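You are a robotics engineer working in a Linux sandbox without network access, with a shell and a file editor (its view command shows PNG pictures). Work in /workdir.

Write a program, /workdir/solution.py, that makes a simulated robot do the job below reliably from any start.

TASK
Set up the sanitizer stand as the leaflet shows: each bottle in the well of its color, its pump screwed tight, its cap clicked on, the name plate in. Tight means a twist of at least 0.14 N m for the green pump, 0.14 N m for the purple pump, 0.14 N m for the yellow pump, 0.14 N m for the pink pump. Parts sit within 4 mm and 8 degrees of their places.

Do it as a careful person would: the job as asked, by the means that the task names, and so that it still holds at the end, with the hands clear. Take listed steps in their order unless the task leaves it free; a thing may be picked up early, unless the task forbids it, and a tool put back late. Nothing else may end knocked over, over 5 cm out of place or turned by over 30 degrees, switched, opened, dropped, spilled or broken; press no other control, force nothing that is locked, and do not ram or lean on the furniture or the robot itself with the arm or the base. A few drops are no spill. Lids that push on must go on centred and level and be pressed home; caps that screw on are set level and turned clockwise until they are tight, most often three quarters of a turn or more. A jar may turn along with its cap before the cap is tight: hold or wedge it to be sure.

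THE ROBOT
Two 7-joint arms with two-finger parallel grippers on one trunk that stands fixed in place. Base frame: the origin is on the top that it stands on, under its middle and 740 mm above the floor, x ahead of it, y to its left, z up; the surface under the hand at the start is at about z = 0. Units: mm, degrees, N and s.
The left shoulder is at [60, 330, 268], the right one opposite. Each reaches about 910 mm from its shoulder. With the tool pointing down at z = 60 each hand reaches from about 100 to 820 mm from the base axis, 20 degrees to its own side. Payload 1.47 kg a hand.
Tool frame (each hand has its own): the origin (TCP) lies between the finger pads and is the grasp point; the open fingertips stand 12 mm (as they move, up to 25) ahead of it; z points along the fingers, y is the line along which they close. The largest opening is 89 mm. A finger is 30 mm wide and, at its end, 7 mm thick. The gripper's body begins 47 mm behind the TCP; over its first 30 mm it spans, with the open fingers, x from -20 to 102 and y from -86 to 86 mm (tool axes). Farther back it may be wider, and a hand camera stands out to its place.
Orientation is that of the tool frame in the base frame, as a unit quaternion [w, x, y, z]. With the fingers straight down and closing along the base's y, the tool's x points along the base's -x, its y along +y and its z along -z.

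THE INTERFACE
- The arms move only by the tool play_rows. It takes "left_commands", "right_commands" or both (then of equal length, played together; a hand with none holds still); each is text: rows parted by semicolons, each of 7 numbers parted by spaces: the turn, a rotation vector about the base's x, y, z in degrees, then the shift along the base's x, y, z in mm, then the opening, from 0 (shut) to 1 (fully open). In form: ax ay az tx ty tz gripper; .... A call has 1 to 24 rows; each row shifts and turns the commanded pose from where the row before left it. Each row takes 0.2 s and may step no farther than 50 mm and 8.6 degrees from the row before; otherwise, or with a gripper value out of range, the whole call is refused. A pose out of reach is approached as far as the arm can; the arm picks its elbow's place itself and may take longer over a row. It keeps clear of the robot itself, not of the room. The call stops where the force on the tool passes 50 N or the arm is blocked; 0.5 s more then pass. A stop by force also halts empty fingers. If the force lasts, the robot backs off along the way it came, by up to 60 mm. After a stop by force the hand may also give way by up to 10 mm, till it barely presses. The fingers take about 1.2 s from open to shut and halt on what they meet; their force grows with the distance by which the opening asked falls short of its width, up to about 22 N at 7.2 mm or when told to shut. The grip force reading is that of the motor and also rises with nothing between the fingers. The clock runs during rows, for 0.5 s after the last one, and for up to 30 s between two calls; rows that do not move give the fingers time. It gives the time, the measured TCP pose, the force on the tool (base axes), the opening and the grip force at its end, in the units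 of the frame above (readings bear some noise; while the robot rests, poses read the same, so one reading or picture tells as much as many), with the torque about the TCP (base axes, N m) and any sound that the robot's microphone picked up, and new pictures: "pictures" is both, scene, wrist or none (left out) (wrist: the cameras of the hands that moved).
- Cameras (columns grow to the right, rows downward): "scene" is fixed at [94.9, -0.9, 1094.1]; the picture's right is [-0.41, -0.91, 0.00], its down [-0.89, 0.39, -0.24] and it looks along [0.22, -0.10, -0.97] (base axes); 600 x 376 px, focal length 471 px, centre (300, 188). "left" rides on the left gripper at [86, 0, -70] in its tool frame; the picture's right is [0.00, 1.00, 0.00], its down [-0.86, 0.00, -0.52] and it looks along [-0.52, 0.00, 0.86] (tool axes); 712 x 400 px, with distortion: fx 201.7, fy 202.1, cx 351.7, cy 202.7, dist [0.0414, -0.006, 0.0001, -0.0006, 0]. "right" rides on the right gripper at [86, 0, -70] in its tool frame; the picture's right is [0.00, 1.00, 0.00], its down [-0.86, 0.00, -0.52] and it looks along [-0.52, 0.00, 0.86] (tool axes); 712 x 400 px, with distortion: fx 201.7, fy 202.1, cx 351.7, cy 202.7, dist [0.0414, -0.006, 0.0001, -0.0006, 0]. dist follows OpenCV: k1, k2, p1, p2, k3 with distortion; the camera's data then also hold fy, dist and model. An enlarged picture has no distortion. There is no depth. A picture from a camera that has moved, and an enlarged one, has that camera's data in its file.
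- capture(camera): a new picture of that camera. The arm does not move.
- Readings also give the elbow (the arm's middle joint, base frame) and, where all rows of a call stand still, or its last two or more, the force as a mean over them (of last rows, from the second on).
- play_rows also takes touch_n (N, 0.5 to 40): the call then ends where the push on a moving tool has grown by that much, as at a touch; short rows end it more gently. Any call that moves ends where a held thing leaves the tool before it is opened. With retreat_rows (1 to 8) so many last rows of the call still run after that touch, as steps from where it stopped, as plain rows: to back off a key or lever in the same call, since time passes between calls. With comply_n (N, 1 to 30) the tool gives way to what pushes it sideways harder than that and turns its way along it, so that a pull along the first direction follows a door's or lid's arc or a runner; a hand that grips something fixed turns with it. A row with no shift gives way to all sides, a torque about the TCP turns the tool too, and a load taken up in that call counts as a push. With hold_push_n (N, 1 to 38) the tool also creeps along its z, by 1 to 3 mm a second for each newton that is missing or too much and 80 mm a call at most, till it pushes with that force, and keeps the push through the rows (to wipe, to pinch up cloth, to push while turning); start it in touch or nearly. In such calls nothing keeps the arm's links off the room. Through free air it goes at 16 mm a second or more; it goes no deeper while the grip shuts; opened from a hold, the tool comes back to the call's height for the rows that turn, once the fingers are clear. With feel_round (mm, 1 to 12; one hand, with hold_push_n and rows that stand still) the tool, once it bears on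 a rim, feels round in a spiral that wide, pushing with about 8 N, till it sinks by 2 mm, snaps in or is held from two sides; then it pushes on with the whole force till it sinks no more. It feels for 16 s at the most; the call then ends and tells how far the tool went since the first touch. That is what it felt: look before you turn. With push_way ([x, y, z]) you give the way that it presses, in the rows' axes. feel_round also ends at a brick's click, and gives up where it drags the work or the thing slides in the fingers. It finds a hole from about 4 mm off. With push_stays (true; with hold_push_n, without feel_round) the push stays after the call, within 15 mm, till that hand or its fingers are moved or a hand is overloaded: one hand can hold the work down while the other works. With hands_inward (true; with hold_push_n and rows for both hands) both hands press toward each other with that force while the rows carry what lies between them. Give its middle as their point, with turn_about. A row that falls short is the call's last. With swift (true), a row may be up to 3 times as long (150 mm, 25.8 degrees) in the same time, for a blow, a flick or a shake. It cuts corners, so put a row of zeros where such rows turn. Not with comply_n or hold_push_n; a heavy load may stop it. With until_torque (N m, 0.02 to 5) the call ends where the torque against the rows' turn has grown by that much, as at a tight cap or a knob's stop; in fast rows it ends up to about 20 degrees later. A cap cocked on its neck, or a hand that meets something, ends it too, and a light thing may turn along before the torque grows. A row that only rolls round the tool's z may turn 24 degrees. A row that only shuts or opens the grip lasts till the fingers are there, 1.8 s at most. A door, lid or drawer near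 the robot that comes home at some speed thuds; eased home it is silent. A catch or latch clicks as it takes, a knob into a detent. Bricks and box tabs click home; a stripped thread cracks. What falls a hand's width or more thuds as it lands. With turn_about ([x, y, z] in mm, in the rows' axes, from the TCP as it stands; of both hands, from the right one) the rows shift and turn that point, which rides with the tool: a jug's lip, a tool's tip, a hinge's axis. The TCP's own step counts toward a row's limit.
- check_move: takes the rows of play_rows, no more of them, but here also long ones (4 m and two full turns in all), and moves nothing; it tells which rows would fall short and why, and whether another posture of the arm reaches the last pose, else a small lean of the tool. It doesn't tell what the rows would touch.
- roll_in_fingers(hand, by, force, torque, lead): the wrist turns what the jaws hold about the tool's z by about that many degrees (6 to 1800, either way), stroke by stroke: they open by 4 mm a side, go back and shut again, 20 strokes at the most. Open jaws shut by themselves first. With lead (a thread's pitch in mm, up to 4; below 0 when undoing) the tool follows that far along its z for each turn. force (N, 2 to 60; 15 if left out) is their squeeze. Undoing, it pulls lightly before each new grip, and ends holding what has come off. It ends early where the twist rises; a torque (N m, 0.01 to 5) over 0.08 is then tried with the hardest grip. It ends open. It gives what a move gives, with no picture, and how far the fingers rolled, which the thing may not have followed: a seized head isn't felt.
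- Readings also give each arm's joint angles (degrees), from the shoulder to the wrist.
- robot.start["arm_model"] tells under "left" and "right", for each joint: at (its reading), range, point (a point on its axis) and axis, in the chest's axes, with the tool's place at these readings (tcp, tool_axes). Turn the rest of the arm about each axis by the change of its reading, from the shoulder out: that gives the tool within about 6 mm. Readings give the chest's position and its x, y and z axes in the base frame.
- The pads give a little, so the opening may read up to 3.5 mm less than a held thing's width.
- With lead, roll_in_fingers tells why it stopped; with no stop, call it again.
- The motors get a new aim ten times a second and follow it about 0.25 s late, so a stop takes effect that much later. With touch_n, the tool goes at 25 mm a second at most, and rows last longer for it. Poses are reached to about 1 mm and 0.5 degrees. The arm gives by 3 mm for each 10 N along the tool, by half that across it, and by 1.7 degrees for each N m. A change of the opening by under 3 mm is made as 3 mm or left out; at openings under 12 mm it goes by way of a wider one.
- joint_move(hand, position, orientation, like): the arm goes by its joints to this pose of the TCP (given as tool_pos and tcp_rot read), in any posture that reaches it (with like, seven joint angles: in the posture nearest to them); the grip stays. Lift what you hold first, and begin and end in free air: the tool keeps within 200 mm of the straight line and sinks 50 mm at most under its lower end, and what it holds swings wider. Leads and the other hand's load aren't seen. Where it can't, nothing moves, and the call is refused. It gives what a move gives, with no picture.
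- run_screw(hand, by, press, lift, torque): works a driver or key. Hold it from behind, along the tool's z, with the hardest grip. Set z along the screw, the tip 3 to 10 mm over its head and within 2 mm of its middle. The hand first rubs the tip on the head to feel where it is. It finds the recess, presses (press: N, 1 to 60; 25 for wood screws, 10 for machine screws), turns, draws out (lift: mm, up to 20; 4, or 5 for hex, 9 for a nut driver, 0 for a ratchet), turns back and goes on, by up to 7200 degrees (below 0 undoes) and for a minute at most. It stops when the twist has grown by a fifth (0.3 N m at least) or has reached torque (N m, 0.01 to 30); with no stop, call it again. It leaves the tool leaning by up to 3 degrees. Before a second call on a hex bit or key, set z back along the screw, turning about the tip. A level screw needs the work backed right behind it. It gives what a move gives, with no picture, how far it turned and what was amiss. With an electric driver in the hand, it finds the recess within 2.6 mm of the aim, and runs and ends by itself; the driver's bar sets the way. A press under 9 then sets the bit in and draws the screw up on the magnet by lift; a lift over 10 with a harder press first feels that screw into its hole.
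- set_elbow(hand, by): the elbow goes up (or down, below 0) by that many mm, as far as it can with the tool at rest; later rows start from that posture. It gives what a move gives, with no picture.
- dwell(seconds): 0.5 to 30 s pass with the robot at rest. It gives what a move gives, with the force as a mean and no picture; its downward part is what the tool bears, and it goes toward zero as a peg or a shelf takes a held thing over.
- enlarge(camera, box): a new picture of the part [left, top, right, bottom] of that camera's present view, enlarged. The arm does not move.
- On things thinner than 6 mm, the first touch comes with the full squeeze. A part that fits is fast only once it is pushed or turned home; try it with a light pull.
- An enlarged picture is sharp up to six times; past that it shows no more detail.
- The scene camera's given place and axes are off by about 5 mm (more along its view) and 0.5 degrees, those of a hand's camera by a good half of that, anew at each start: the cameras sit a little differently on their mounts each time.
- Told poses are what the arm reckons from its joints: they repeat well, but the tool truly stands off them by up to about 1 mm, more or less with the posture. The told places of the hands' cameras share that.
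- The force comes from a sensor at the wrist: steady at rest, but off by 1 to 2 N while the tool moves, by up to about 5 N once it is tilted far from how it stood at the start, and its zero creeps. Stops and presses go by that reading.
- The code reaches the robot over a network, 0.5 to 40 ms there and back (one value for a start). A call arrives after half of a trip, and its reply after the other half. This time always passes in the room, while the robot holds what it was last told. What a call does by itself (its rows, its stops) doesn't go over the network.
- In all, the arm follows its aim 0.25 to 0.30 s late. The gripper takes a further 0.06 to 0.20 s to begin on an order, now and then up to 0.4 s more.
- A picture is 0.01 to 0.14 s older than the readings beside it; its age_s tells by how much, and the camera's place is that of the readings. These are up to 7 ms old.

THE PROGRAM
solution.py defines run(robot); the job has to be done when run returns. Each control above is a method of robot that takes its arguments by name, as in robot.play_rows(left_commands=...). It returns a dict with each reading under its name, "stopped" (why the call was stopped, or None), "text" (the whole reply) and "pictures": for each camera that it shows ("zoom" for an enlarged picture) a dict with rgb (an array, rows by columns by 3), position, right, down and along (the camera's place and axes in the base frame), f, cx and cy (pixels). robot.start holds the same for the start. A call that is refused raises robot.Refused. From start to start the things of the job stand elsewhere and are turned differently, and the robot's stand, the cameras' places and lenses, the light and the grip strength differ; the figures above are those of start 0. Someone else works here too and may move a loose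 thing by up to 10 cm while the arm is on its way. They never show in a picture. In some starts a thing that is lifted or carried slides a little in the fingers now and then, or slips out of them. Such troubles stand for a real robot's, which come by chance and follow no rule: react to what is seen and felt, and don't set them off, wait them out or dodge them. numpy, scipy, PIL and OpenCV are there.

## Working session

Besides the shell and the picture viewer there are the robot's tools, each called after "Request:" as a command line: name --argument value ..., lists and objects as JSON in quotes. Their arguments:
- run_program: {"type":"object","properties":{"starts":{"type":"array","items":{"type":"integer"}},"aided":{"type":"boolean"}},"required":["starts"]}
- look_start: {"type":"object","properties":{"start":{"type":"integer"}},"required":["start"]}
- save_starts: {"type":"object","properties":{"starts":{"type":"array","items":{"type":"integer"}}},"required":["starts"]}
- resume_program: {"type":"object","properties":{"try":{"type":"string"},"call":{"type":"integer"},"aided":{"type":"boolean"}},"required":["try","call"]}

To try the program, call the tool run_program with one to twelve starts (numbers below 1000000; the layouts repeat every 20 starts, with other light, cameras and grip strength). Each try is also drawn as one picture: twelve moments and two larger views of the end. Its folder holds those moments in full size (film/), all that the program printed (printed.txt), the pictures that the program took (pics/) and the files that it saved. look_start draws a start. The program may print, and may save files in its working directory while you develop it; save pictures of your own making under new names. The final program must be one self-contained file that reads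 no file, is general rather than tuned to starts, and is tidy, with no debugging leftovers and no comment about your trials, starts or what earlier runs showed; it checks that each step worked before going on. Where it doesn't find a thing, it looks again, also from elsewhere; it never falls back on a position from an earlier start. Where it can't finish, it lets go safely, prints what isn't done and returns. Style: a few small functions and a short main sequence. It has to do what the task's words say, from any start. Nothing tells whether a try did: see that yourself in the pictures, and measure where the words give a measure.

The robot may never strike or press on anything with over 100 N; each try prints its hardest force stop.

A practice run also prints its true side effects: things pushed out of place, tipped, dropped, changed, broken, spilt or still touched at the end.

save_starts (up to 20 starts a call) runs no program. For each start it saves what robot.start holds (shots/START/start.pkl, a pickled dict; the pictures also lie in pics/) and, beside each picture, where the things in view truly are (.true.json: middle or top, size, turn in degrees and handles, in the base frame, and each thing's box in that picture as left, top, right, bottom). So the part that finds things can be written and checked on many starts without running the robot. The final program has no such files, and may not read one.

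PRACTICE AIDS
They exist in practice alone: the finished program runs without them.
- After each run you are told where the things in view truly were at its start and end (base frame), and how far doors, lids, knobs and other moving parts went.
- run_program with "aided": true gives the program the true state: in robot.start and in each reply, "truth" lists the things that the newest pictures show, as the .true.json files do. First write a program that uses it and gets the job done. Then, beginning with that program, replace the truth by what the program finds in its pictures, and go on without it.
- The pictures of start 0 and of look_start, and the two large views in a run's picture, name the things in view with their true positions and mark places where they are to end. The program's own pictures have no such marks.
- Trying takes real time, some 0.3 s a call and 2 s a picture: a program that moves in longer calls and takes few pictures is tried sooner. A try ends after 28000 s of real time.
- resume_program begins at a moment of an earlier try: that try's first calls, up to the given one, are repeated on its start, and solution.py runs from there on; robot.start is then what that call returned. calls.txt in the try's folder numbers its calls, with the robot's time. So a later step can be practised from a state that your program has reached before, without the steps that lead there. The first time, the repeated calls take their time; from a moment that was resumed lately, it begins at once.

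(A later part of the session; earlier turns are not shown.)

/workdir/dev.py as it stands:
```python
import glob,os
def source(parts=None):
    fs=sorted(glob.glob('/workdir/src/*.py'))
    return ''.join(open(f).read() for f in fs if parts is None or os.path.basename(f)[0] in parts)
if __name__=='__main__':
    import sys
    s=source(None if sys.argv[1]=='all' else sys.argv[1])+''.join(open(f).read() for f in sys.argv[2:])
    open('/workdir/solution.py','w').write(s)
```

Request:
run_program --starts '[2001,2005,2013,2014,2015,2016,2017,2019,2004,2008,2009,2012]'

```text
start 2001: the program ran to its end; ended at 980 s after 571 calls; force stops 0; side effects: none; picture: runs/035_start2001/film.png
truly, at the start (base frame, mm): sanitizer stand middle [318.0, 35.0, 21.0], turned -89.0 degrees; aloe bottle middle [496.0, 455.0, 57.0], turned 88.0 degrees; lavender bottle middle [187.0, 24.0, 53.0], turned -87.0 degrees; lemon bottle middle [472.0, 362.0, 57.0], turned -172.0 degrees; rose bottle middle [164.0, 207.0, 53.0], turned 59.0 degrees; name plate middle [253.0, 350.0, 26.0], turned -90.0 degrees; green pump middle [295.0, -348.0, 18.0], turned 98.0 degrees; green dust cap middle [480.0, -181.0, 22.0], turned -110.0 degrees; purple pump middle [297.0, -284.0, 18.0], turned 103.0 degrees; purple dust cap middle [237.0, -173.0, 22.0], turned 33.0 degrees; yellow pump middle [372.0, -386.0, 17.0], turned -5.0 degrees; yellow dust cap middle [159.0, -80.0, 18.0], turned -160.0 degrees; pink pump middle [475.0, -267.0, 18.0], turned -135.0 degrees; pink dust cap middle [448.0, -77.0, 18.0], turned 137.0 degrees; parts tray middle [363.0, -260.0, 44.0], turned -90.0 degrees; sanitizer leaflet middle [633.0, 45.0, 133.0], turned -90.0 degrees
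truly, at the end (base frame, mm): sanitizer stand middle [318.0, 35.0, 21.0], turned -89.0 degrees; aloe bottle middle [327.0, 132.0, 69.0], turned -1.0 degrees; lavender bottle middle [328.0, 68.0, 69.0], turned -1.0 degrees; lemon bottle middle [330.0, 4.0, 69.0], turned 179.0 degrees; rose bottle middle [331.0, -60.0, 69.0], turned -1.0 degrees; name plate middle [279.0, 34.0, 36.0], turned 91.0 degrees; green pump middle [327.0, 132.0, 94.0], turned -114.0 degrees; green dust cap middle [327.0, 132.0, 145.0], turned -64.0 degrees; purple pump middle [328.0, 68.0, 94.0], turned -116.0 degrees; purple dust cap middle [328.0, 68.0, 145.0], turned 34.0 degrees; yellow pump middle [330.0, 4.0, 94.0], turned -125.0 degrees; yellow dust cap middle [330.0, 4.0, 145.0], turned -173.0 degrees; pink pump middle [331.0, -60.0, 94.0], turned -60.0 degrees; pink dust cap middle [331.0, -60.0, 145.0], turned 138.0 degrees; parts tray middle [363.0, -260.0, 44.0], turned -90.0 degrees
The green pump holds a twist of 0.24 N m.
The purple pump holds a twist of 0.24 N m.
The yellow pump holds a twist of 0.23 N m.
The pink pump holds a twist of 0.23 N m.
The stand is set up.

start 2005: the program ran to its end; ended at 1212 s after 717 calls; force stops 0; side effects: none; picture: runs/035_start2005/film.png
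truly, at the start (base frame, mm): sanitizer stand middle [265.0, 64.0, 21.0], turned -88.0 degrees; aloe bottle middle [427.0, 119.0, 53.0], turned -114.0 degrees; lavender bottle middle [85.0, 133.0, 53.0], turned -53.0 degrees; lemon bottle middle [415.0, 443.0, 57.0], turned -139.0 degrees; rose bottle middle [263.0, 286.0, 57.0], turned 19.0 degrees; name plate middle [182.0, 382.0, 26.0], turned -96.0 degrees; green pump middle [217.0, -303.0, 20.0], turned 21.0 degrees; green dust cap middle [400.0, -289.0, 22.0], turned 178.0 degrees; purple pump middle [219.0, -289.0, 23.0], turned 98.0 degrees; purple dust cap middle [177.0, -213.0, 22.0], turned -165.0 degrees; yellow pump middle [367.0, -391.0, 28.0], turned -150.0 degrees; yellow dust cap middle [86.0, -225.0, 18.0], turned 24.0 degrees; pink pump middle [420.0, -210.0, 18.0], turned 124.0 degrees; pink dust cap middle [301.0, -349.0, 22.0], turned -58.0 degrees; sanitizer leaflet middle [583.0, 45.0, 133.0], turned -90.0 degrees; parts tray middle [313.0, -260.0, 44.0], turned -90.0 degrees
truly, at the end (base frame, mm): sanitizer stand middle [265.0, 64.0, 21.0], turned -88.0 degrees; aloe bottle middle [272.0, 160.0, 69.0], turned -90.0 degrees; lavender bottle middle [275.0, 96.0, 69.0], turned -90.0 degrees; lemon bottle middle [277.0, 32.0, 69.0], turned 180.0 degrees; rose bottle middle [279.0, -32.0, 69.0], turned -90.0 degrees; name plate middle [224.0, 62.0, 36.0], turned 92.0 degrees; green pump middle [272.0, 160.0, 94.0], turned -118.0 degrees; green dust cap middle [272.0, 160.0, 145.0], turned 45.0 degrees; purple pump middle [275.0, 96.0, 94.0], turned -146.0 degrees; purple dust cap middle [275.0, 96.0, 145.0], turned -42.0 degrees; yellow pump middle [277.0, 32.0, 94.0], turned -152.0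 degrees; yellow dust cap middle [277.0, 32.0, 145.0], turned -63.0 degrees; pink pump middle [279.0, -32.0, 94.0], turned -128.0 degrees; pink dust cap middle [279.0, -32.0, 145.0], turned 4.0 degrees; parts tray middle [313.0, -260.0, 44.0], turned -90.0 degrees; parts tray middle [292.0, 371.0, 8.0], turned -96.0 degrees
The green pump holds a twist of 0.24 N m.
Setback: something has been moved.
The pink pump holds a twist of 0.24 N m.
The purple pump holds a twist of 0.24 N m.
The yellow pump holds a twist of 0.23 N m.
The stand is set up.

start 2013: the program ran to its end; ended at 1219 s after 709 calls; force stops 0; side effects: none; picture: runs/035_start2013/film.png
truly, at the start (base frame, mm): sanitizer stand middle [330.0, 52.0, 21.0], turned -86.0 degrees; aloe bottle middle [411.0, 360.0, 57.0], turned 95.0 degrees; lavender bottle middle [334.0, 273.0, 57.0], turned -61.0 degrees; lemon bottle middle [430.0, 435.0, 57.0], turned 19.0 degrees; rose bottle middle [202.0, 137.0, 53.0], turned 21.0 degrees; name plate middle [230.0, 339.0, 26.0], turned -87.0 degrees; green pump middle [334.0, -288.0, 53.0], turned 125.0 degrees; green dust cap middle [450.0, 112.0, 18.0], turned -84.0 degrees; purple pump middle [500.0, -505.0, 16.0], turned 128.0 degrees; purple dust cap middle [242.0, -342.0, 22.0], turned 31.0 degrees; yellow pump middle [296.0, -227.0, 18.0], turned -155.0 degrees; yellow dust cap middle [467.0, -19.0, 18.0], turned 151.0 degrees; pink pump middle [463.0, -222.0, 18.0], turned 135.0 degrees; pink dust cap middle [195.0, -62.0, 18.0], turned -91.0 degrees; sanitizer leaflet middle [633.0, 45.0, 133.0], turned -90.0 degrees; parts tray middle [349.0, -249.0, 44.0], turned -84.0 degrees
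truly, at the end (base frame, mm): sanitizer stand middle [330.0, 52.0, 21.0], turned -86.0 degrees; aloe bottle middle [334.0, 149.0, 69.0], turned 92.0 degrees; lavender bottle middle [339.0, 85.0, 69.0], turned -88.0 degrees; lemon bottle middle [344.0, 21.0, 69.0], turned 5.0 degrees; rose bottle middle [348.0, -43.0, 69.0], turned 2.0 degrees; name plate middle [290.0, 49.0, 36.0], turned 94.0 degrees; green pump middle [334.0, 149.0, 94.0], turned 146.0 degrees; green dust cap middle [334.0, 149.0, 145.0], turned -80.0 degrees; purple pump middle [339.0, 85.0, 94.0], turned -104.0 degrees; purple dust cap middle [339.0, 85.0, 145.0], turned 6.0 degrees; yellow pump middle [344.0, 21.0, 94.0], turned -28.0 degrees; yellow dust cap middle [344.0, 21.0, 145.0], turned -156.0 degrees; pink pump middle [348.0, -43.0, 94.0], turned -127.0 degrees; pink dust cap middle [348.0, -43.0, 145.0], turned 138.0 degrees; parts tray middle [349.0, -249.0, 44.0], turned -84.0 degrees
The purple pump holds a twist of 0.24 N m.
Setback: the left arm has no free way.
Setback: something has been moved.
Setback: something has been moved.
The pink pump holds a twist of 0.23 N m.
The green pump holds a twist of 0.24 N m.
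The yellow pump holds a twist of 0.23 N m.
Setback: the fingers did not get the pink cap.
The stand is set up.

start 2014: the program ran to its end; ended at 1500 s after 822 calls; force stops 0; side effects: none; picture: runs/035_start2014/film.png
truly, at the start (base frame, mm): sanitizer stand middle [334.0, 54.0, 21.0], turned -91.0 degrees; aloe bottle middle [331.0, 284.0, 57.0], turned -43.0 degrees; lavender bottle middle [335.0, 451.0, 57.0], turned -14.0 degrees; lemon bottle middle [488.0, 349.0, 57.0], turned -100.0 degrees; rose bottle middle [192.0, 156.0, 53.0], turned -173.0 degrees; name plate middle [248.0, 351.0, 26.0], turned -89.0 degrees; green pump middle [301.0, -294.0, 20.0], turned 0.0 degrees; green dust cap middle [483.0, 8.0, 18.0], turned -28.0 degrees; purple pump middle [246.0, -192.0, 19.0], turned -141.0 degrees; purple dust cap middle [480.0, -256.0, 22.0], turned -17.0 degrees; yellow pump middle [425.0, -181.0, 18.0], turned 131.0 degrees; yellow dust cap middle [479.0, 79.0, 18.0], turned 146.0 degrees; pink pump middle [327.0, -285.0, 18.0], turned 18.0 degrees; pink dust cap middle [202.0, 29.0, 18.0], turned 61.0 degrees; sanitizer leaflet middle [633.0, 45.0, 133.0], turned -90.0 degrees; parts tray middle [363.0, -260.0, 44.0], turned -90.0 degrees
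truly, at the end (base frame, mm): sanitizer stand middle [334.0, 54.0, 21.0], turned -91.0 degrees; aloe bottle middle [346.0, 150.0, 69.0], turned -3.0 degrees; lavender bottle middle [345.0, 86.0, 69.0], turned -4.0 degrees; lemon bottle middle [344.0, 22.0, 69.0], turned 177.0 degrees; rose bottle middle [343.0, -42.0, 69.0], turned 178.0 degrees; name plate middle [295.0, 55.0, 36.0], turned 89.0 degrees; green pump middle [346.0, 150.0, 94.0], turned 79.0 degrees; green dust cap middle [346.0, 150.0, 145.0], turned -15.0 degrees; purple pump middle [345.0, 86.0, 94.0], turned 27.0 degrees; purple dust cap middle [359.0, 345.0, 22.0], turned -85.0 degrees; yellow pump middle [344.0, 22.0, 94.0], turned 97.0 degrees; yellow dust cap middle [344.0, 22.0, 145.0], turned 128.0 degrees; pink pump middle [343.0, -42.0, 94.0], turned 95.0 degrees; pink dust cap middle [343.0, -42.0, 145.0], turned 108.0 degrees; parts tray middle [363.0, -260.0, 44.0], turned -90.0 degrees
The green pump holds a twist of 0.23 N m.
The purple pump holds a twist of 0.25 N m.
The yellow pump holds a twist of 0.23 N m.
The pink pump holds a twist of 0.24 N m.
Setback: stopped in row 12 (right hand): the held thing left the tool; the commanded pose is now the measured one.
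Setback: something has been moved.
Setback: there is no room for the fingers at the purple cap.
Setback: there is no room for the fingers at the purple cap.
Setback: there is no room for the fingers at the purple cap.
Setback: there is no room for the fingers at the purple cap.
Setback: there is no room for the fingers at the purple cap.
Setback: there is no room for the fingers at the purple cap.
Setback: there is no room for the fingers at the purple cap.
Setback: there is no room for the fingers at the purple cap.
Setback: there is no room for the fingers at the purple cap.
Setback: there is no room for the fingers at the purple cap.
Setback: there is no room for the fingers at the purple cap.
Setback: there is no room for the fingers at the teal plate.
Setback: there is no room for the fingers at the teal plate.
Setback: there is no room for the fingers at the teal plate.
Setback: there is no room for the fingers at the teal plate.
Setback: stopped in row 14 (left hand): the held thing left the tool; the commanded pose is now the measured one.
Setback: the fingers did not get the teal plate.
Setback: the other hand does not get to the plate.
Not done: purple cap

start 2015: the program ran to its end; ended at 1254 s after 706 calls; force stops 0; side effects: none; picture: runs/035_start2015/film.png
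truly, at the start (base frame, mm): sanitizer stand middle [314.0, 107.0, 21.0], turned -91.0 degrees; aloe bottle middle [148.0, 434.0, 53.0], turned 155.0 degrees; lavender bottle middle [494.0, 418.0, 57.0], turned 9.0 degrees; lemon bottle middle [467.0, 344.0, 57.0], turned -99.0 degrees; rose bottle middle [328.0, 394.0, 57.0], turned 127.0 degrees; name plate middle [253.0, 400.0, 26.0], turned -90.0 degrees; green pump middle [230.0, -285.0, 38.0], turned -95.0 degrees; green dust cap middle [438.0, -437.0, 18.0], turned 148.0 degrees; purple pump middle [229.0, 10.0, 15.0], turned 155.0 degrees; purple dust cap middle [480.0, -132.0, 22.0], turned 5.0 degrees; yellow pump middle [500.0, -43.0, 15.0], turned 12.0 degrees; yellow dust cap middle [258.0, -96.0, 22.0], turned -30.0 degrees; pink pump middle [349.0, -244.0, 18.0], turned 139.0 degrees; pink dust cap middle [250.0, -295.0, 22.0], turned -24.0 degrees; parts tray middle [363.0, -210.0, 44.0], turned -90.0 degrees; sanitizer leaflet middle [633.0, 95.0, 133.0], turned -90.0 degrees
truly, at the end (base frame, mm): sanitizer stand middle [314.0, 107.0, 21.0], turned -91.0 degrees; aloe bottle middle [327.0, 202.0, 69.0], turned 86.0 degrees; lavender bottle middle [326.0, 139.0, 69.0], turned -3.0 degrees; lemon bottle middle [324.0, 75.0, 69.0], turned -91.0 degrees; rose bottle middle [322.0, 10.0, 69.0], turned 86.0 degrees; name plate middle [273.0, 108.0, 36.0], turned 89.0 degrees; green pump middle [327.0, 202.0, 94.0], turned -22.0 degrees; green dust cap middle [327.0, 202.0, 145.0], turned -78.0 degrees; purple pump middle [326.0, 139.0, 94.0], turned -58.0 degrees; purple dust cap middle [326.0, 139.0, 145.0], turned 93.0 degrees; yellow pump middle [324.0, 75.0, 94.0], turned 30.0 degrees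; yellow dust cap middle [324.0, 75.0, 145.0], turned -60.0 degrees; pink pump middle [322.0, 10.0, 94.0], turned 84.0 degrees; pink dust cap middle [322.0, 10.0, 145.0], turned -41.0 degrees; parts tray middle [363.0, -210.0, 44.0], turned -90.0 degrees; parts tray middle [363.0, 400.0, 8.0], turned -90.0 degrees
The yellow pump holds a twist of 0.23 N m.
The green pump holds a twist of 0.23 N m.
The purple pump holds a twist of 0.24 N m.
Setback: something has been moved.
Setback: the fingers did not get the pink pump.
The pink pump holds a twist of 0.23 N m.
The stand is set up.

start 2016: the program ran to its end; ended at 1040 s after 573 calls; force stops 0; side effects: none; picture: runs/035_start2016/film.png
truly, at the start (base frame, mm): sanitizer stand middle [287.0, 162.0, 21.0], turned -91.0 degrees; aloe bottle middle [427.0, 260.0, 53.0], turned 108.0 degrees; lavender bottle middle [220.0, 569.0, 57.0], turned 90.0 degrees; lemon bottle middle [399.0, 363.0, 57.0], turned 18.0 degrees; rose bottle middle [416.0, 86.0, 53.0], turned -2.0 degrees; name plate middle [178.0, 461.0, 26.0], turned -91.0 degrees; green pump middle [241.0, -120.0, 20.0], turned -50.0 degrees; green dust cap middle [410.0, -198.0, 22.0], turned 102.0 degrees; purple pump middle [183.0, -219.0, 18.0], turned 79.0 degrees; purple dust cap middle [384.0, -288.0, 22.0], turned 159.0 degrees; yellow pump middle [209.0, -281.0, 20.0], turned 52.0 degrees; yellow dust cap middle [399.0, -102.0, 22.0], turned 82.0 degrees; pink pump middle [289.0, -50.0, 18.0], turned 38.0 degrees; pink dust cap middle [88.0, 114.0, 18.0], turned 169.0 degrees; parts tray middle [304.0, -183.0, 44.0], turned -92.0 degrees; sanitizer leaflet middle [583.0, 145.0, 133.0], turned -90.0 degrees
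truly, at the end (base frame, mm): sanitizer stand middle [287.0, 162.0, 21.0], turned -91.0 degrees; aloe bottle middle [299.0, 257.0, 69.0], turned 179.0 degrees; lavender bottle middle [298.0, 194.0, 69.0], turned -2.0 degrees; lemon bottle middle [297.0, 130.0, 69.0], turned -3.0 degrees; rose bottle middle [296.0, 66.0, 69.0], turned -3.0 degrees; name plate middle [248.0, 163.0, 36.0], turned 89.0 degrees; green pump middle [299.0, 257.0, 94.0], turned 165.0 degrees; green dust cap middle [299.0, 257.0, 145.0], turned 42.0 degrees; purple pump middle [298.0, 194.0, 94.0], turned -100.0 degrees; purple dust cap middle [298.0, 194.0, 145.0], turned -141.0 degrees; yellow pump middle [297.0, 130.0, 94.0], turned -32.0 degrees; yellow dust cap middle [297.0, 130.0, 145.0], turned 52.0 degrees; pink pump middle [296.0, 66.0, 94.0], turned 152.0 degrees; pink dust cap middle [296.0, 66.0, 145.0], turned 169.0 degrees; parts tray middle [304.0, -183.0, 44.0], turned -92.0 degrees; parts tray middle [288.0, 460.0, 8.0], turned -91.0 degrees
The green pump holds a twist of 0.24 N m.
The purple pump holds a twist of 0.23 N m.
Setback: there is no room for the fingers at the yellow pump.
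The yellow pump holds a twist of 0.25 N m.
The pink pump holds a twist of 0.23 N m.
The stand is set up.

start 2017: the program ran to its end; ended at 1661 s after 903 calls; force stops 0; side effects: none; picture: runs/035_start2017/film.png
truly, at the start (base frame, mm): sanitizer stand middle [304.0, -57.0, 21.0], turned -92.0 degrees; aloe bottle middle [81.0, 226.0, 53.0], turned 142.0 degrees; lavender bottle middle [418.0, 57.0, 53.0], turned -136.0 degrees; lemon bottle middle [407.0, 351.0, 57.0], turned -132.0 degrees; rose bottle middle [439.0, -43.0, 53.0], turned 142.0 degrees; name plate middle [203.0, 250.0, 26.0], turned -90.0 degrees; green pump middle [429.0, -264.0, 20.0], turned -136.0 degrees; green dust cap middle [193.0, -366.0, 22.0], turned 0.0 degrees; purple pump middle [496.0, -86.0, 47.0], turned -158.0 degrees; purple dust cap middle [415.0, -370.0, 22.0], turned 155.0 degrees; yellow pump middle [328.0, -489.0, 73.0], turned -113.0 degrees; yellow dust cap middle [298.0, -573.0, 18.0], turned -45.0 degrees; pink pump middle [244.0, -55.0, 42.0], turned 88.0 degrees; pink dust cap middle [274.0, -305.0, 22.0], turned -108.0 degrees; sanitizer leaflet middle [583.0, -55.0, 133.0], turned -90.0 degrees; parts tray middle [313.0, 250.0, 8.0], turned -90.0 degrees
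truly, at the end (base frame, mm): sanitizer stand middle [304.0, -57.0, 21.0], turned -92.0 degrees; aloe bottle middle [317.0, 39.0, 69.0], turned -4.0 degrees; lavender bottle middle [316.0, -25.0, 69.0], turned 176.0 degrees; lemon bottle middle [314.0, -89.0, 69.0], turned 86.0 degrees; rose bottle middle [312.0, -153.0, 69.0], turned 86.0 degrees; name plate middle [263.0, -56.0, 36.0], turned -92.0 degrees; green pump middle [317.0, 39.0, 94.0], turned 99.0 degrees; green dust cap middle [317.0, 39.0, 145.0], turned -30.0 degrees; purple pump middle [316.0, -25.0, 94.0], turned -39.0 degrees; purple dust cap middle [316.0, -25.0, 145.0], turned -161.0 degrees; yellow pump middle [314.0, -89.0, 94.0], turned -38.0 degrees; yellow dust cap middle [314.0, -89.0, 145.0], turned 14.0 degrees; pink pump middle [312.0, -153.0, 94.0], turned -73.0 degrees; pink dust cap middle [312.0, -153.0, 145.0], turned -93.0 degrees; parts tray middle [291.0, -362.0, 44.0], turned -89.0 degrees
Setback: stopped in row 4 (left hand): the arm was blocked; the commanded pose is now the measured one.
Setback: something has been moved.
Setback: the green pump does not go in.
Setback: something has been moved.
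The yellow pump holds a twist of 0.25 N m.
Setback: something has been moved.
The green pump holds a twist of 0.23 N m.
Setback: the fingers did not get the purple pump.
Setback: the pink pump does not go in.
Setback: the purple pump does not go in.
Setback: something has been moved.
Setback: something has been moved.
The pink pump holds a twist of 0.25 N m.
Setback: the right arm has no free way.
Setback: something has been moved.
The purple pump holds a twist of 0.23 N m.
The stand is set up.

start 2019: the program ran to its end; ended at 1317 s after 735 calls; force stops 0; side effects: none; picture: runs/035_start2019/film.png
truly, at the start (base frame, mm): sanitizer stand middle [338.0, -5.0, 21.0], turned -90.0 degrees; aloe bottle middle [337.0, 361.0, 57.0], turned 75.0 degrees; lavender bottle middle [187.0, 17.0, 53.0], turned 51.0 degrees; lemon bottle middle [457.0, 30.0, 53.0], turned -130.0 degrees; rose bottle middle [121.0, 214.0, 53.0], turned 41.0 degrees; name plate middle [253.0, 300.0, 26.0], turned -90.0 degrees; green pump middle [335.0, -284.0, 20.0], turned 106.0 degrees; green dust cap middle [123.0, -174.0, 18.0], turned -102.0 degrees; purple pump middle [506.0, -315.0, 18.0], turned -10.0 degrees; purple dust cap middle [465.0, -111.0, 18.0], turned -92.0 degrees; yellow pump middle [208.0, -101.0, 24.0], turned 25.0 degrees; yellow dust cap middle [459.0, -214.0, 22.0], turned 110.0 degrees; pink pump middle [458.0, -441.0, 28.0], turned -12.0 degrees; pink dust cap middle [218.0, -63.0, 18.0], turned 152.0 degrees; parts tray middle [363.0, -310.0, 44.0], turned -90.0 degrees; sanitizer leaflet middle [633.0, -5.0, 133.0], turned -90.0 degrees
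truly, at the end (base frame, mm): sanitizer stand middle [338.0, -5.0, 21.0], turned -90.0 degrees; aloe bottle middle [350.0, 92.0, 69.0], turned 89.0 degrees; lavender bottle middle [349.0, 27.0, 69.0], turned 178.0 degrees; lemon bottle middle [348.0, -38.0, 69.0], turned 179.0 degrees; rose bottle middle [350.0, -101.0, 69.0], turned 0.0 degrees; name plate middle [297.0, -5.0, 36.0], turned -90.0 degrees; green pump middle [350.0, 92.0, 94.0], turned -2.0 degrees; green dust cap middle [350.0, 92.0, 145.0], turned 155.0 degrees; purple pump middle [349.0, 27.0, 94.0], turned -133.0 degrees; purple dust cap middle [349.0, 27.0, 145.0], turned -18.0 degrees; yellow pump middle [348.0, -38.0, 94.0], turned -51.0 degrees; yellow dust cap middle [348.0, -38.0, 145.0], turned 163.0 degrees; pink pump middle [350.0, -101.0, 94.0], turned 85.0 degrees; pink dust cap middle [350.0, -101.0, 145.0], turned 128.0 degrees; parts tray middle [363.0, -310.0, 44.0], turned -90.0 degrees
Setback: stopped in row 8 (left hand): the held thing left the tool; the commanded pose is now the measured one.
The green pump holds a twist of 0.33 N m.
The purple pump holds a twist of 0.24 N m.
The pink pump holds a twist of 0.23 N m.
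The yellow pump holds a twist of 0.24 N m.
Setback: the fingers did not get the yellow cap.
The stand is set up.

start 2004: the program ran to its end; ended at 1049 s after 602 calls; force stops 0; side effects: none; picture: runs/035_start2004/film.png
truly, at the start (base frame, mm): sanitizer stand middle [309.0, 96.0, 21.0], turned -99.0 degrees; aloe bottle middle [436.0, 77.0, 53.0], turned -26.0 degrees; lavender bottle middle [490.0, 399.0, 57.0], turned 126.0 degrees; lemon bottle middle [352.0, 442.0, 57.0], turned -36.0 degrees; rose bottle middle [137.0, 83.0, 53.0], turned 99.0 degrees; name plate middle [253.0, 400.0, 26.0], turned -90.0 degrees; green pump middle [283.0, -165.0, 28.0], turned 42.0 degrees; green dust cap middle [211.0, -125.0, 22.0], turned -42.0 degrees; purple pump middle [454.0, -295.0, 20.0], turned 111.0 degrees; purple dust cap middle [154.0, -194.0, 18.0], turned -5.0 degrees; yellow pump middle [458.0, -448.0, 15.0], turned -176.0 degrees; yellow dust cap middle [488.0, 7.0, 18.0], turned -51.0 degrees; pink pump middle [265.0, -29.0, 18.0], turned -1.0 degrees; pink dust cap middle [416.0, -231.0, 22.0], turned -35.0 degrees; parts tray middle [363.0, 400.0, 8.0], turned -90.0 degrees; parts tray middle [330.0, -223.0, 44.0], turned -95.0 degrees
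truly, at the end (base frame, mm): sanitizer stand middle [309.0, 96.0, 21.0], turned -99.0 degrees; aloe bottle middle [335.0, 189.0, 69.0], turned -11.0 degrees; lavender bottle middle [325.0, 126.0, 69.0], turned 169.0 degrees; lemon bottle middle [315.0, 63.0, 69.0], turned -101.0 degrees; rose bottle middle [306.0, 0.0, 69.0], turned -101.0 degrees; name plate middle [271.0, 102.0, 36.0], turned 81.0 degrees; green pump middle [335.0, 189.0, 94.0], turned 72.0 degrees; green dust cap middle [335.0, 189.0, 145.0], turned 45.0 degrees; purple pump middle [325.0, 126.0, 94.0], turned -132.0 degrees; purple dust cap middle [325.0, 126.0, 145.0], turned 68.0 degrees; yellow pump middle [315.0, 63.0, 94.0], turned 22.0 degrees; yellow dust cap middle [315.0, 63.0, 145.0], turned -27.0 degrees; pink pump middle [306.0, 0.0, 94.0], turned -45.0 degrees; pink dust cap middle [306.0, 0.0, 145.0], turned -35.0 degrees; parts tray middle [330.0, -223.0, 44.0], turned -95.0 degrees; parts tray middle [363.0, 400.0, 8.0], turned -90.0 degrees
Setback: stopped in row 7 (left hand): the held thing left the tool; the commanded pose is now the measured one.
The green pump holds a twist of 0.24 N m.
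The purple pump holds a twist of 0.24 N m.
The yellow pump holds a twist of 0.24 N m.
The pink pump holds a twist of 0.24 N m.
Setback: something has been moved.
Setback: something has been moved.
The stand is set up.

start 2008: the program ran to its end; ended at 1025 s after 600 calls; force stops 0; side effects: none; picture: runs/035_start2008/film.png
truly, at the start (base frame, mm): sanitizer stand middle [338.0, 95.0, 21.0], turned -90.0 degrees; aloe bottle middle [175.0, 190.0, 53.0], turned -119.0 degrees; lavender bottle middle [335.0, 355.0, 57.0], turned -111.0 degrees; lemon bottle middle [438.0, 190.0, 53.0], turned -139.0 degrees; rose bottle middle [471.0, 375.0, 57.0], turned -133.0 degrees; name plate middle [232.0, 406.0, 26.0], turned -86.0 degrees; green pump middle [280.0, -181.0, 18.0], turned -165.0 degrees; green dust cap middle [206.0, 99.0, 18.0], turned 100.0 degrees; purple pump middle [434.0, -361.0, 51.0], turned -123.0 degrees; purple dust cap middle [476.0, -193.0, 22.0], turned -140.0 degrees; yellow pump middle [470.0, -290.0, 18.0], turned -175.0 degrees; yellow dust cap middle [276.0, -380.0, 18.0], turned 180.0 degrees; pink pump middle [494.0, 6.0, 24.0], turned 93.0 degrees; pink dust cap middle [278.0, -303.0, 22.0], turned 113.0 degrees; parts tray middle [363.0, -210.0, 44.0], turned -90.0 degrees; sanitizer leaflet middle [633.0, 95.0, 133.0], turned -90.0 degrees
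truly, at the end (base frame, mm): sanitizer stand middle [338.0, 95.0, 21.0], turned -90.0 degrees; aloe bottle middle [349.0, 191.0, 69.0], turned -2.0 degrees; lavender bottle middle [349.0, 127.0, 69.0], turned 179.0 degrees; lemon bottle middle [349.0, 63.0, 69.0], turned -180.0 degrees; rose bottle middle [349.0, -1.0, 69.0], turned -92.0 degrees; name plate middle [297.0, 95.0, 36.0], turned 90.0 degrees; green pump middle [349.0, 191.0, 94.0], turned -131.0 degrees; green dust cap middle [349.0, 191.0, 145.0], turned 145.0 degrees; purple pump middle [349.0, 127.0, 94.0], turned -114.0 degrees; purple dust cap middle [349.0, 127.0, 145.0], turned -94.0 degrees; yellow pump middle [349.0, 63.0, 94.0], turned -143.0 degrees; yellow dust cap middle [349.0, 63.0, 145.0], turned -148.0 degrees; pink pump middle [349.0, -1.0, 94.0], turned 98.0 degrees; pink dust cap middle [349.0, -1.0, 145.0], turned 123.0 degrees; parts tray middle [363.0, -210.0, 44.0], turned -90.0 degrees; parts tray middle [342.0, 414.0, 8.0], turned -86.0 degrees
Setback: the fingers did not get the green bottle.
The green pump holds a twist of 0.24 N m.
The purple pump holds a twist of 0.25 N m.
The yellow pump holds a twist of 0.25 N m.
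Setback: stopped in row 8 (left hand): the held thing left the tool; the commanded pose is now the measured one.
The pink pump holds a twist of 0.25 N m.
The stand is set up.

start 2009: the program ran to its end; ended at 969 s after 574 calls; force stops 0; side effects: none; picture: runs/035_start2009/film.png
truly, at the start (base frame, mm): sanitizer stand middle [332.0, -192.0, 21.0], turned -96.0 degrees; aloe bottle middle [156.0, -96.0, 53.0], turned 95.0 degrees; lavender bottle middle [294.0, 87.0, 57.0], turned 99.0 degrees; lemon bottle middle [454.0, 104.0, 57.0], turned -115.0 degrees; rose bottle middle [448.0, -209.0, 53.0], turned 86.0 degrees; name plate middle [253.0, 100.0, 26.0], turned -90.0 degrees; green pump middle [343.0, -715.0, 16.0], turned -106.0 degrees; green dust cap middle [142.0, -406.0, 18.0], turned 39.0 degrees; purple pump middle [185.0, -615.0, 18.0], turned 62.0 degrees; purple dust cap middle [449.0, -494.0, 22.0], turned 59.0 degrees; yellow pump middle [357.0, -454.0, 18.0], turned -66.0 degrees; yellow dust cap middle [226.0, -345.0, 18.0], turned 159.0 degrees; pink pump middle [491.0, -585.0, 18.0], turned -114.0 degrees; pink dust cap middle [232.0, -131.0, 18.0], turned 173.0 degrees; parts tray middle [363.0, 100.0, 8.0], turned -90.0 degrees; sanitizer leaflet middle [633.0, -205.0, 133.0], turned -90.0 degrees
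truly, at the end (base frame, mm): sanitizer stand middle [332.0, -192.0, 21.0], turned -96.0 degrees; aloe bottle middle [353.0, -98.0, 69.0], turned 82.0 degrees; lavender bottle middle [346.0, -161.0, 69.0], turned 172.0 degrees; lemon bottle middle [340.0, -225.0, 69.0], turned -98.0 degrees; rose bottle middle [334.0, -289.0, 69.0], turned 82.0 degrees; name plate middle [292.0, -187.0, 36.0], turned -96.0 degrees; green pump middle [353.0, -98.0, 94.0], turned 2.0 degrees; green dust cap middle [353.0, -98.0, 145.0], turned 19.0 degrees; purple pump middle [346.0, -161.0, 94.0], turned -170.0 degrees; purple dust cap middle [346.0, -161.0, 145.0], turned 100.0 degrees; yellow pump middle [340.0, -225.0, 94.0], turned -94.0 degrees; yellow dust cap middle [340.0, -225.0, 145.0], turned 123.0 degrees; pink pump middle [334.0, -289.0, 94.0], turned -138.0 degrees; pink dust cap middle [334.0, -289.0, 145.0], turned 108.0 degrees; parts tray middle [347.0, -530.0, 44.0], turned -91.0 degrees
The green pump holds a twist of 0.23 N m.
The purple pump holds a twist of 0.23 N m.
Setback: something has been moved.
The pink pump holds a twist of 0.24 N m.
The yellow pump holds a twist of 0.24 N m.
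The stand is set up.

start 2012: the program ran to its end; ended at 1109 s after 616 calls; force stops 0; side effects: none; picture: runs/035_start2012/film.png
truly, at the start (base frame, mm): sanitizer stand middle [310.0, 107.0, 21.0], turned -93.0 degrees; aloe bottle middle [140.0, 98.0, 53.0], turned 143.0 degrees; lavender bottle middle [197.0, 220.0, 53.0], turned 163.0 degrees; lemon bottle middle [414.0, 478.0, 57.0], turned 131.0 degrees; rose bottle middle [257.0, 531.0, 57.0], turned 3.0 degrees; name plate middle [178.0, 429.0, 26.0], turned -94.0 degrees; green pump middle [211.0, -206.0, 18.0], turned -172.0 degrees; green dust cap middle [104.0, -19.0, 18.0], turned -33.0 degrees; purple pump middle [458.0, 9.0, 16.0], turned 166.0 degrees; purple dust cap middle [408.0, -229.0, 22.0], turned -161.0 degrees; yellow pump middle [444.0, -329.0, 18.0], turned -162.0 degrees; yellow dust cap middle [406.0, 38.0, 18.0], turned -171.0 degrees; pink pump middle [321.0, -134.0, 18.0], turned 44.0 degrees; pink dust cap middle [104.0, -111.0, 18.0], turned -99.0 degrees; parts tray middle [313.0, -210.0, 44.0], turned -90.0 degrees; sanitizer leaflet middle [583.0, 95.0, 133.0], turned -90.0 degrees
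truly, at the end (base frame, mm): sanitizer stand middle [310.0, 107.0, 21.0], turned -93.0 degrees; aloe bottle middle [326.0, 203.0, 69.0], turned 175.0 degrees; lavender bottle middle [322.0, 138.0, 69.0], turned -96.0 degrees; lemon bottle middle [319.0, 74.0, 69.0], turned 87.0 degrees; rose bottle middle [315.0, 10.0, 69.0], turned -95.0 degrees; name plate middle [271.0, 109.0, 36.0], turned 87.0 degrees; green pump middle [326.0, 203.0, 94.0], turned -136.0 degrees; green dust cap middle [326.0, 203.0, 145.0], turned 159.0 degrees; purple pump middle [322.0, 138.0, 94.0], turned 138.0 degrees; purple dust cap middle [322.0, 138.0, 145.0], turned -133.0 degrees; yellow pump middle [319.0, 74.0, 94.0], turned -132.0 degrees; yellow dust cap middle [319.0, 74.0, 145.0], turned -170.0 degrees; pink pump middle [315.0, 10.0, 94.0], turned 89.0 degrees; pink dust cap middle [315.0, 10.0, 145.0], turned -177.0 degrees; parts tray middle [288.0, 422.0, 8.0], turned -94.0 degrees; parts tray middle [313.0, -210.0, 44.0], turned -90.0 degrees
The green pump holds a twist of 0.23 N m.
The purple pump holds a twist of 0.24 N m.
The yellow pump holds a twist of 0.24 N m.
The pink pump holds a twist of 0.24 N m.
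Setback: the fingers did not get the green cap.
The stand is set up.
```

```bash
cd /workdir; cp solution.py solution_035.py; cp -r src src_035; ls runs/035_start2014 | head; ls runs/035_start2014/pics | wc -l; ls runs/035_start2014/pics | head -5; head -c 600 runs/035_start2014/calls.txt; grep -n "left the tool\|blocked" runs/035_start201[47]/calls.txt | cut -c1-250
```

```text
calls.txt
film
film.png
pics
printed.txt
solution.py
494
000_left.json
000_left.png
000_right.json
000_right.png
000_scene.json
1 0.1 s enlarge
2 0.1 s capture
3 0.2 s enlarge
4 0.3 s enlarge
5 0.4 s capture
6 0.5 s enlarge
7 4.8 s play_rows
8 10.3 s play_rows
9 11.0 s play_rows
10 11.1 s enlarge
11 11.1 s enlarge
12 11.2 s capture
13 12.9 s play_rows
14 12.9 s enlarge
15 13.0 s enlarge
16 13.1 s capture
17 17.8 s play_rows
18 17.8 s enlarge
19 17.9 s enlarge
20 17.9 s capture
21 22.1 s play_rows
22 25.1 s play_rows
23 25.2 s enlarge
24 25.2 s enlarge
25 25.3 s capture
26 27.2 s play_rows
27 27.2 s enlarge
28 27.3 s enlarge
29 27.3 s capture
30 29.4 s play_rows
31 29.4 s enlarge
32 29.5 s enlarge
33 29.5 s capture
34 6
```

View /workdir/runs/035_start2014/film.png

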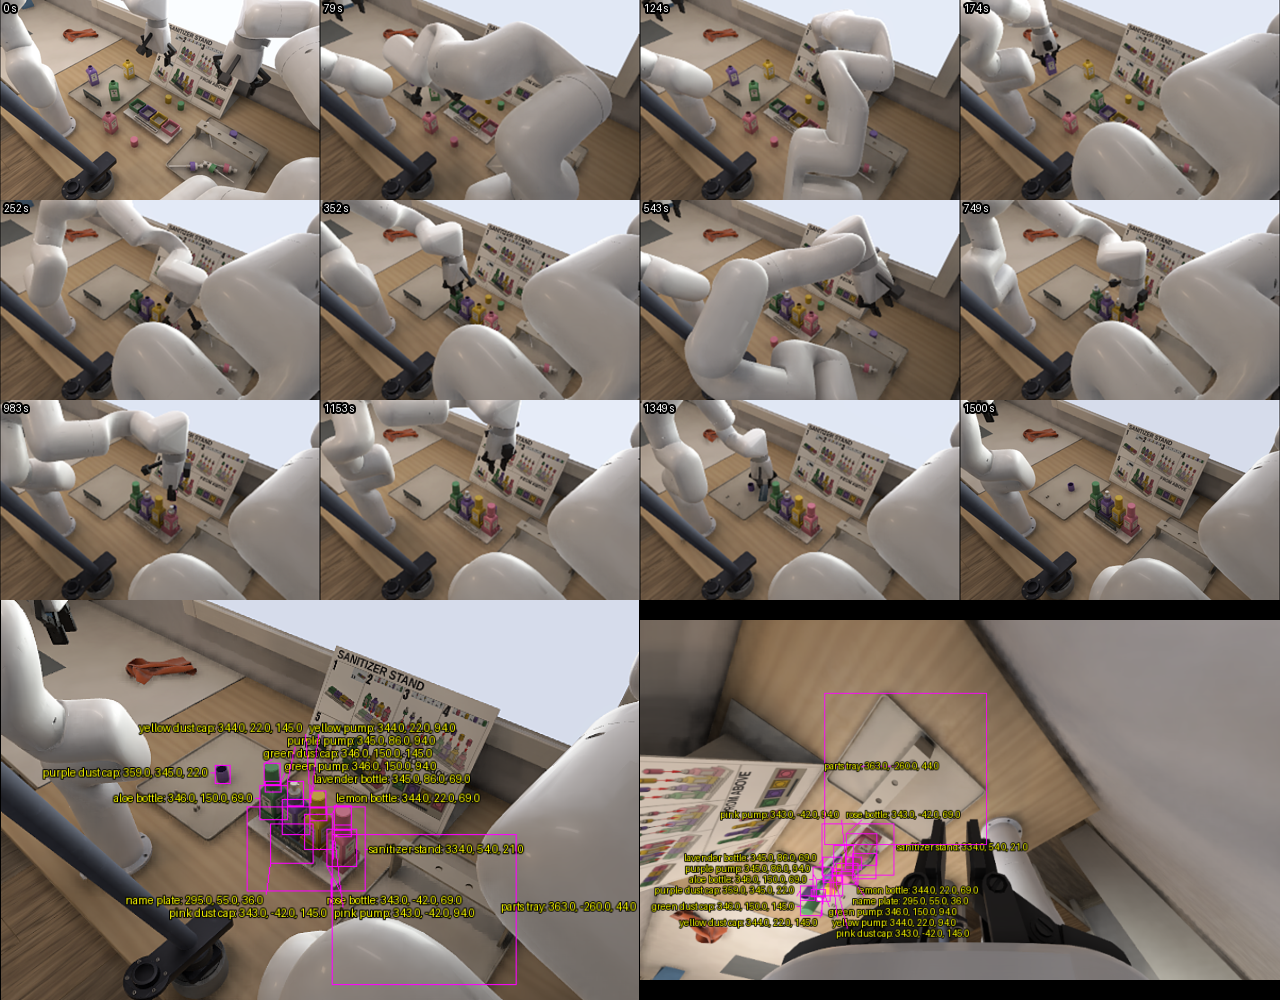

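```bash
cd /workdir && awk '$2>1090 && $2<1300 && $3=="enlarge"{printf "%s:%s ",$1,$2}' runs/035_start2014/calls.txt; ls runs/035_start2014/pics | grep png | tail -110 | tr '\n' ' ' | sed 's/.png//g' | cut -c1-700; cat runs/035_start2014/pics/200*.json | head -c 400
```

```text
591_left 592_zoom 594_left 595_zoom 600_left 601_zoom 609_zoom 610_left 611_zoom 618_zoom 620_left 621_zoom 624_left 625_zoom 628_left 629_zoom 632_left 633_zoom 637_left 638_zoom 641_left 642_zoom 645_left 646_zoom 648_left 649_zoom 651_left 652_zoom 655_left 656_zoom 659_left 660_zoom 664_left 665_zoom 668_left 669_zoom 671_left 672_zoom 674_left 675_zoom 678_left 679_zoom 682_left 683_zoom 686_left 687_zoom 691_left 692_zoom 695_left 696_zoom 700_left 701_zoom 710_zoom 717_left 718_zoom 720_left 721_zoom 723_left 724_zoom 727_left 728_zoom 730_left 731_zoom 733_left 734_zoom 736_left 737_zoom 739_left 740_zoom 742_left 743_zoom 749_left 750_zoom 762_left 763_zoom 765_left 766_zoom 771_lefcat: 'runs/035_start2014/pics/200*.json': No such file or directory
```

```bash
cd /workdir && cat > P <<'E'
#!/usr/bin/env python3
import sys,glob,cv2,numpy as np
d=sorted(glob.glob('/workdir/runs/*'+sys.argv[1]))[-1]
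ims=[]
for n in sys.argv[2:]:
    im=cv2.resize(cv2.imread(glob.glob(f'{d}/pics/{int(n):03d}_*.png')[0]),(534,300)); cv2.putText(im,n,(3,14),0,.5,(0,0,255)); ims.append(im)
if len(ims)%2: ims.append(ims[0]*0)
cv2.imwrite('/workdir/v/m.png',np.vstack([np.hstack(ims[i:i+2]) for i in range(0,len(ims),2)]))
E
chmod +x P; ./P 2014 621 625 629 633
```

```text
(no output)
```

View /workdir/v/m.png

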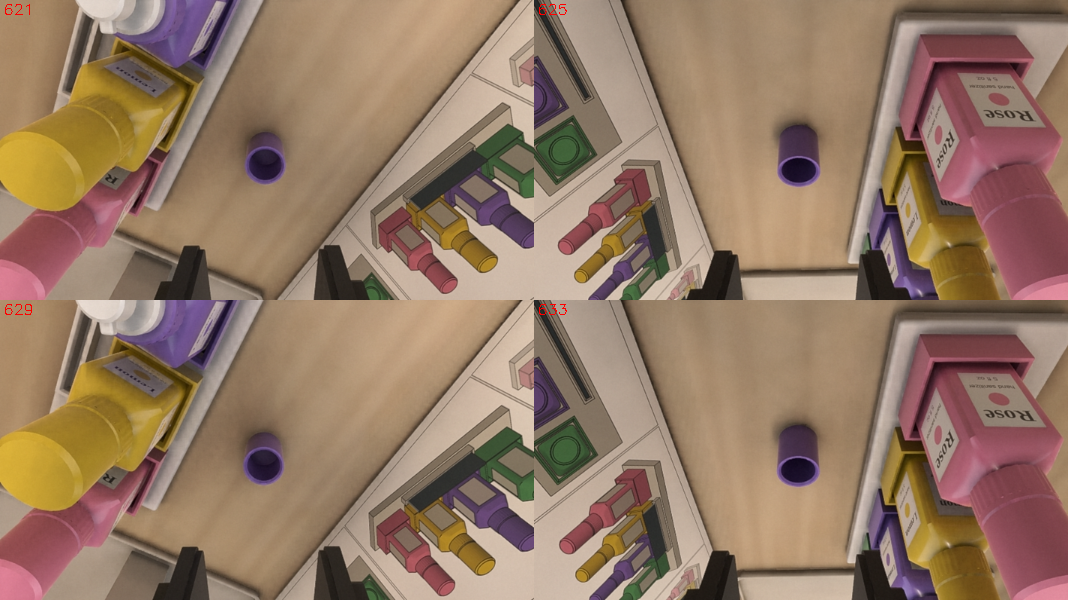

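```bash
cd /workdir && python3 dev.py all dbg.py
```

```text
(no output)
```

Request:
run_program --starts '[2014,2017]' --aided true

```text
start 2014: the program ran to its end; ended at 948 s after 555 calls; force stops 0; side effects: none; picture: runs/036_start2014/film.png
truly, at the start (base frame, mm): sanitizer stand middle [334.0, 54.0, 21.0], turned -91.0 degrees; aloe bottle middle [331.0, 284.0, 57.0], turned -43.0 degrees; lavender bottle middle [335.0, 451.0, 57.0], turned -14.0 degrees; lemon bottle middle [488.0, 349.0, 57.0], turned -100.0 degrees; rose bottle middle [192.0, 156.0, 53.0], turned -173.0 degrees; name plate middle [248.0, 351.0, 26.0], turned -89.0 degrees; green pump middle [301.0, -294.0, 20.0], turned 0.0 degrees; green dust cap middle [483.0, 8.0, 18.0], turned -28.0 degrees; purple pump middle [246.0, -192.0, 19.0], turned -141.0 degrees; purple dust cap middle [480.0, -256.0, 22.0], turned -17.0 degrees; yellow pump middle [425.0, -181.0, 18.0], turned 131.0 degrees; yellow dust cap middle [479.0, 79.0, 18.0], turned 146.0 degrees; pink pump middle [327.0, -285.0, 18.0], turned 18.0 degrees; pink dust cap middle [202.0, 29.0, 18.0], turned 61.0 degrees; sanitizer leaflet middle [633.0, 45.0, 133.0], turned -90.0 degrees; parts tray middle [363.0, -260.0, 44.0], turned -90.0 degrees
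truly, at the end (base frame, mm): sanitizer stand middle [334.0, 54.0, 21.0], turned -91.0 degrees; aloe bottle middle [346.0, 150.0, 69.0], turned -3.0 degrees; lavender bottle middle [345.0, 86.0, 69.0], turned -3.0 degrees; lemon bottle middle [345.0, 22.0, 69.0], turned -3.0 degrees; rose bottle middle [343.0, -42.0, 69.0], turned -3.0 degrees; name plate middle [295.0, 55.0, 36.0], turned 89.0 degrees; green pump middle [346.0, 150.0, 94.0], turned 75.0 degrees; green dust cap middle [346.0, 150.0, 145.0], turned -19.0 degrees; purple pump middle [345.0, 86.0, 94.0], turned 0.0 degrees; purple dust cap middle [345.0, 86.0, 145.0], turned 27.0 degrees; yellow pump middle [345.0, 22.0, 94.0], turned 70.0 degrees; yellow dust cap middle [345.0, 22.0, 145.0], turned 130.0 degrees; pink pump middle [343.0, -42.0, 94.0], turned 148.0 degrees; pink dust cap middle [343.0, -42.0, 145.0], turned 121.0 degrees; parts tray middle [363.0, -260.0, 44.0], turned -90.0 degrees
The stand is set up.

start 2017: the program ran to its end; ended at 1308 s after 732 calls; force stops 1, the hardest at 50 N; side effects: none; picture: runs/036_start2017/film.png
truly, at the start (base frame, mm): sanitizer stand middle [304.0, -57.0, 21.0], turned -92.0 degrees; aloe bottle middle [81.0, 226.0, 53.0], turned 142.0 degrees; lavender bottle middle [418.0, 57.0, 53.0], turned -136.0 degrees; lemon bottle middle [407.0, 351.0, 57.0], turned -132.0 degrees; rose bottle middle [439.0, -43.0, 53.0], turned 142.0 degrees; name plate middle [203.0, 250.0, 26.0], turned -90.0 degrees; green pump middle [429.0, -264.0, 20.0], turned -136.0 degrees; green dust cap middle [193.0, -366.0, 22.0], turned 0.0 degrees; purple pump middle [496.0, -86.0, 47.0], turned -158.0 degrees; purple dust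 cap middle [415.0, -370.0, 22.0], turned 155.0 degrees; yellow pump middle [328.0, -489.0, 73.0], turned -113.0 degrees; yellow dust cap middle [298.0, -573.0, 18.0], turned -45.0 degrees; pink pump middle [244.0, -55.0, 42.0], turned 88.0 degrees; pink dust cap middle [274.0, -305.0, 22.0], turned -108.0 degrees; sanitizer leaflet middle [583.0, -55.0, 133.0], turned -90.0 degrees; parts tray middle [313.0, 250.0, 8.0], turned -90.0 degrees
truly, at the end (base frame, mm): sanitizer stand middle [305.0, -57.0, 21.0], turned -92.0 degrees; aloe bottle middle [318.0, 38.0, 69.0], turned -94.0 degrees; lavender bottle middle [316.0, -26.0, 69.0], turned -94.0 degrees; lemon bottle middle [314.0, -90.0, 69.0], turned 176.0 degrees; rose bottle middle [312.0, -154.0, 69.0], turned 86.0 degrees; name plate middle [264.0, -56.0, 36.0], turned -92.0 degrees; green pump middle [318.0, 38.0, 94.0], turned -99.0 degrees; green dust cap middle [318.0, 38.0, 145.0], turned -31.0 degrees; purple pump middle [316.0, -26.0, 94.0], turned -96.0 degrees; purple dust cap middle [316.0, -26.0, 145.0], turned -161.0 degrees; yellow pump middle [314.0, -90.0, 94.0], turned -38.0 degrees; yellow dust cap middle [314.0, -90.0, 145.0], turned 13.0 degrees; pink pump middle [312.0, -154.0, 94.0], turned -73.0 degrees; pink dust cap middle [312.0, -154.0, 145.0], turned -94.0 degrees; parts tray middle [291.0, -362.0, 44.0], turned -89.0 degrees
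The stand is set up.
```

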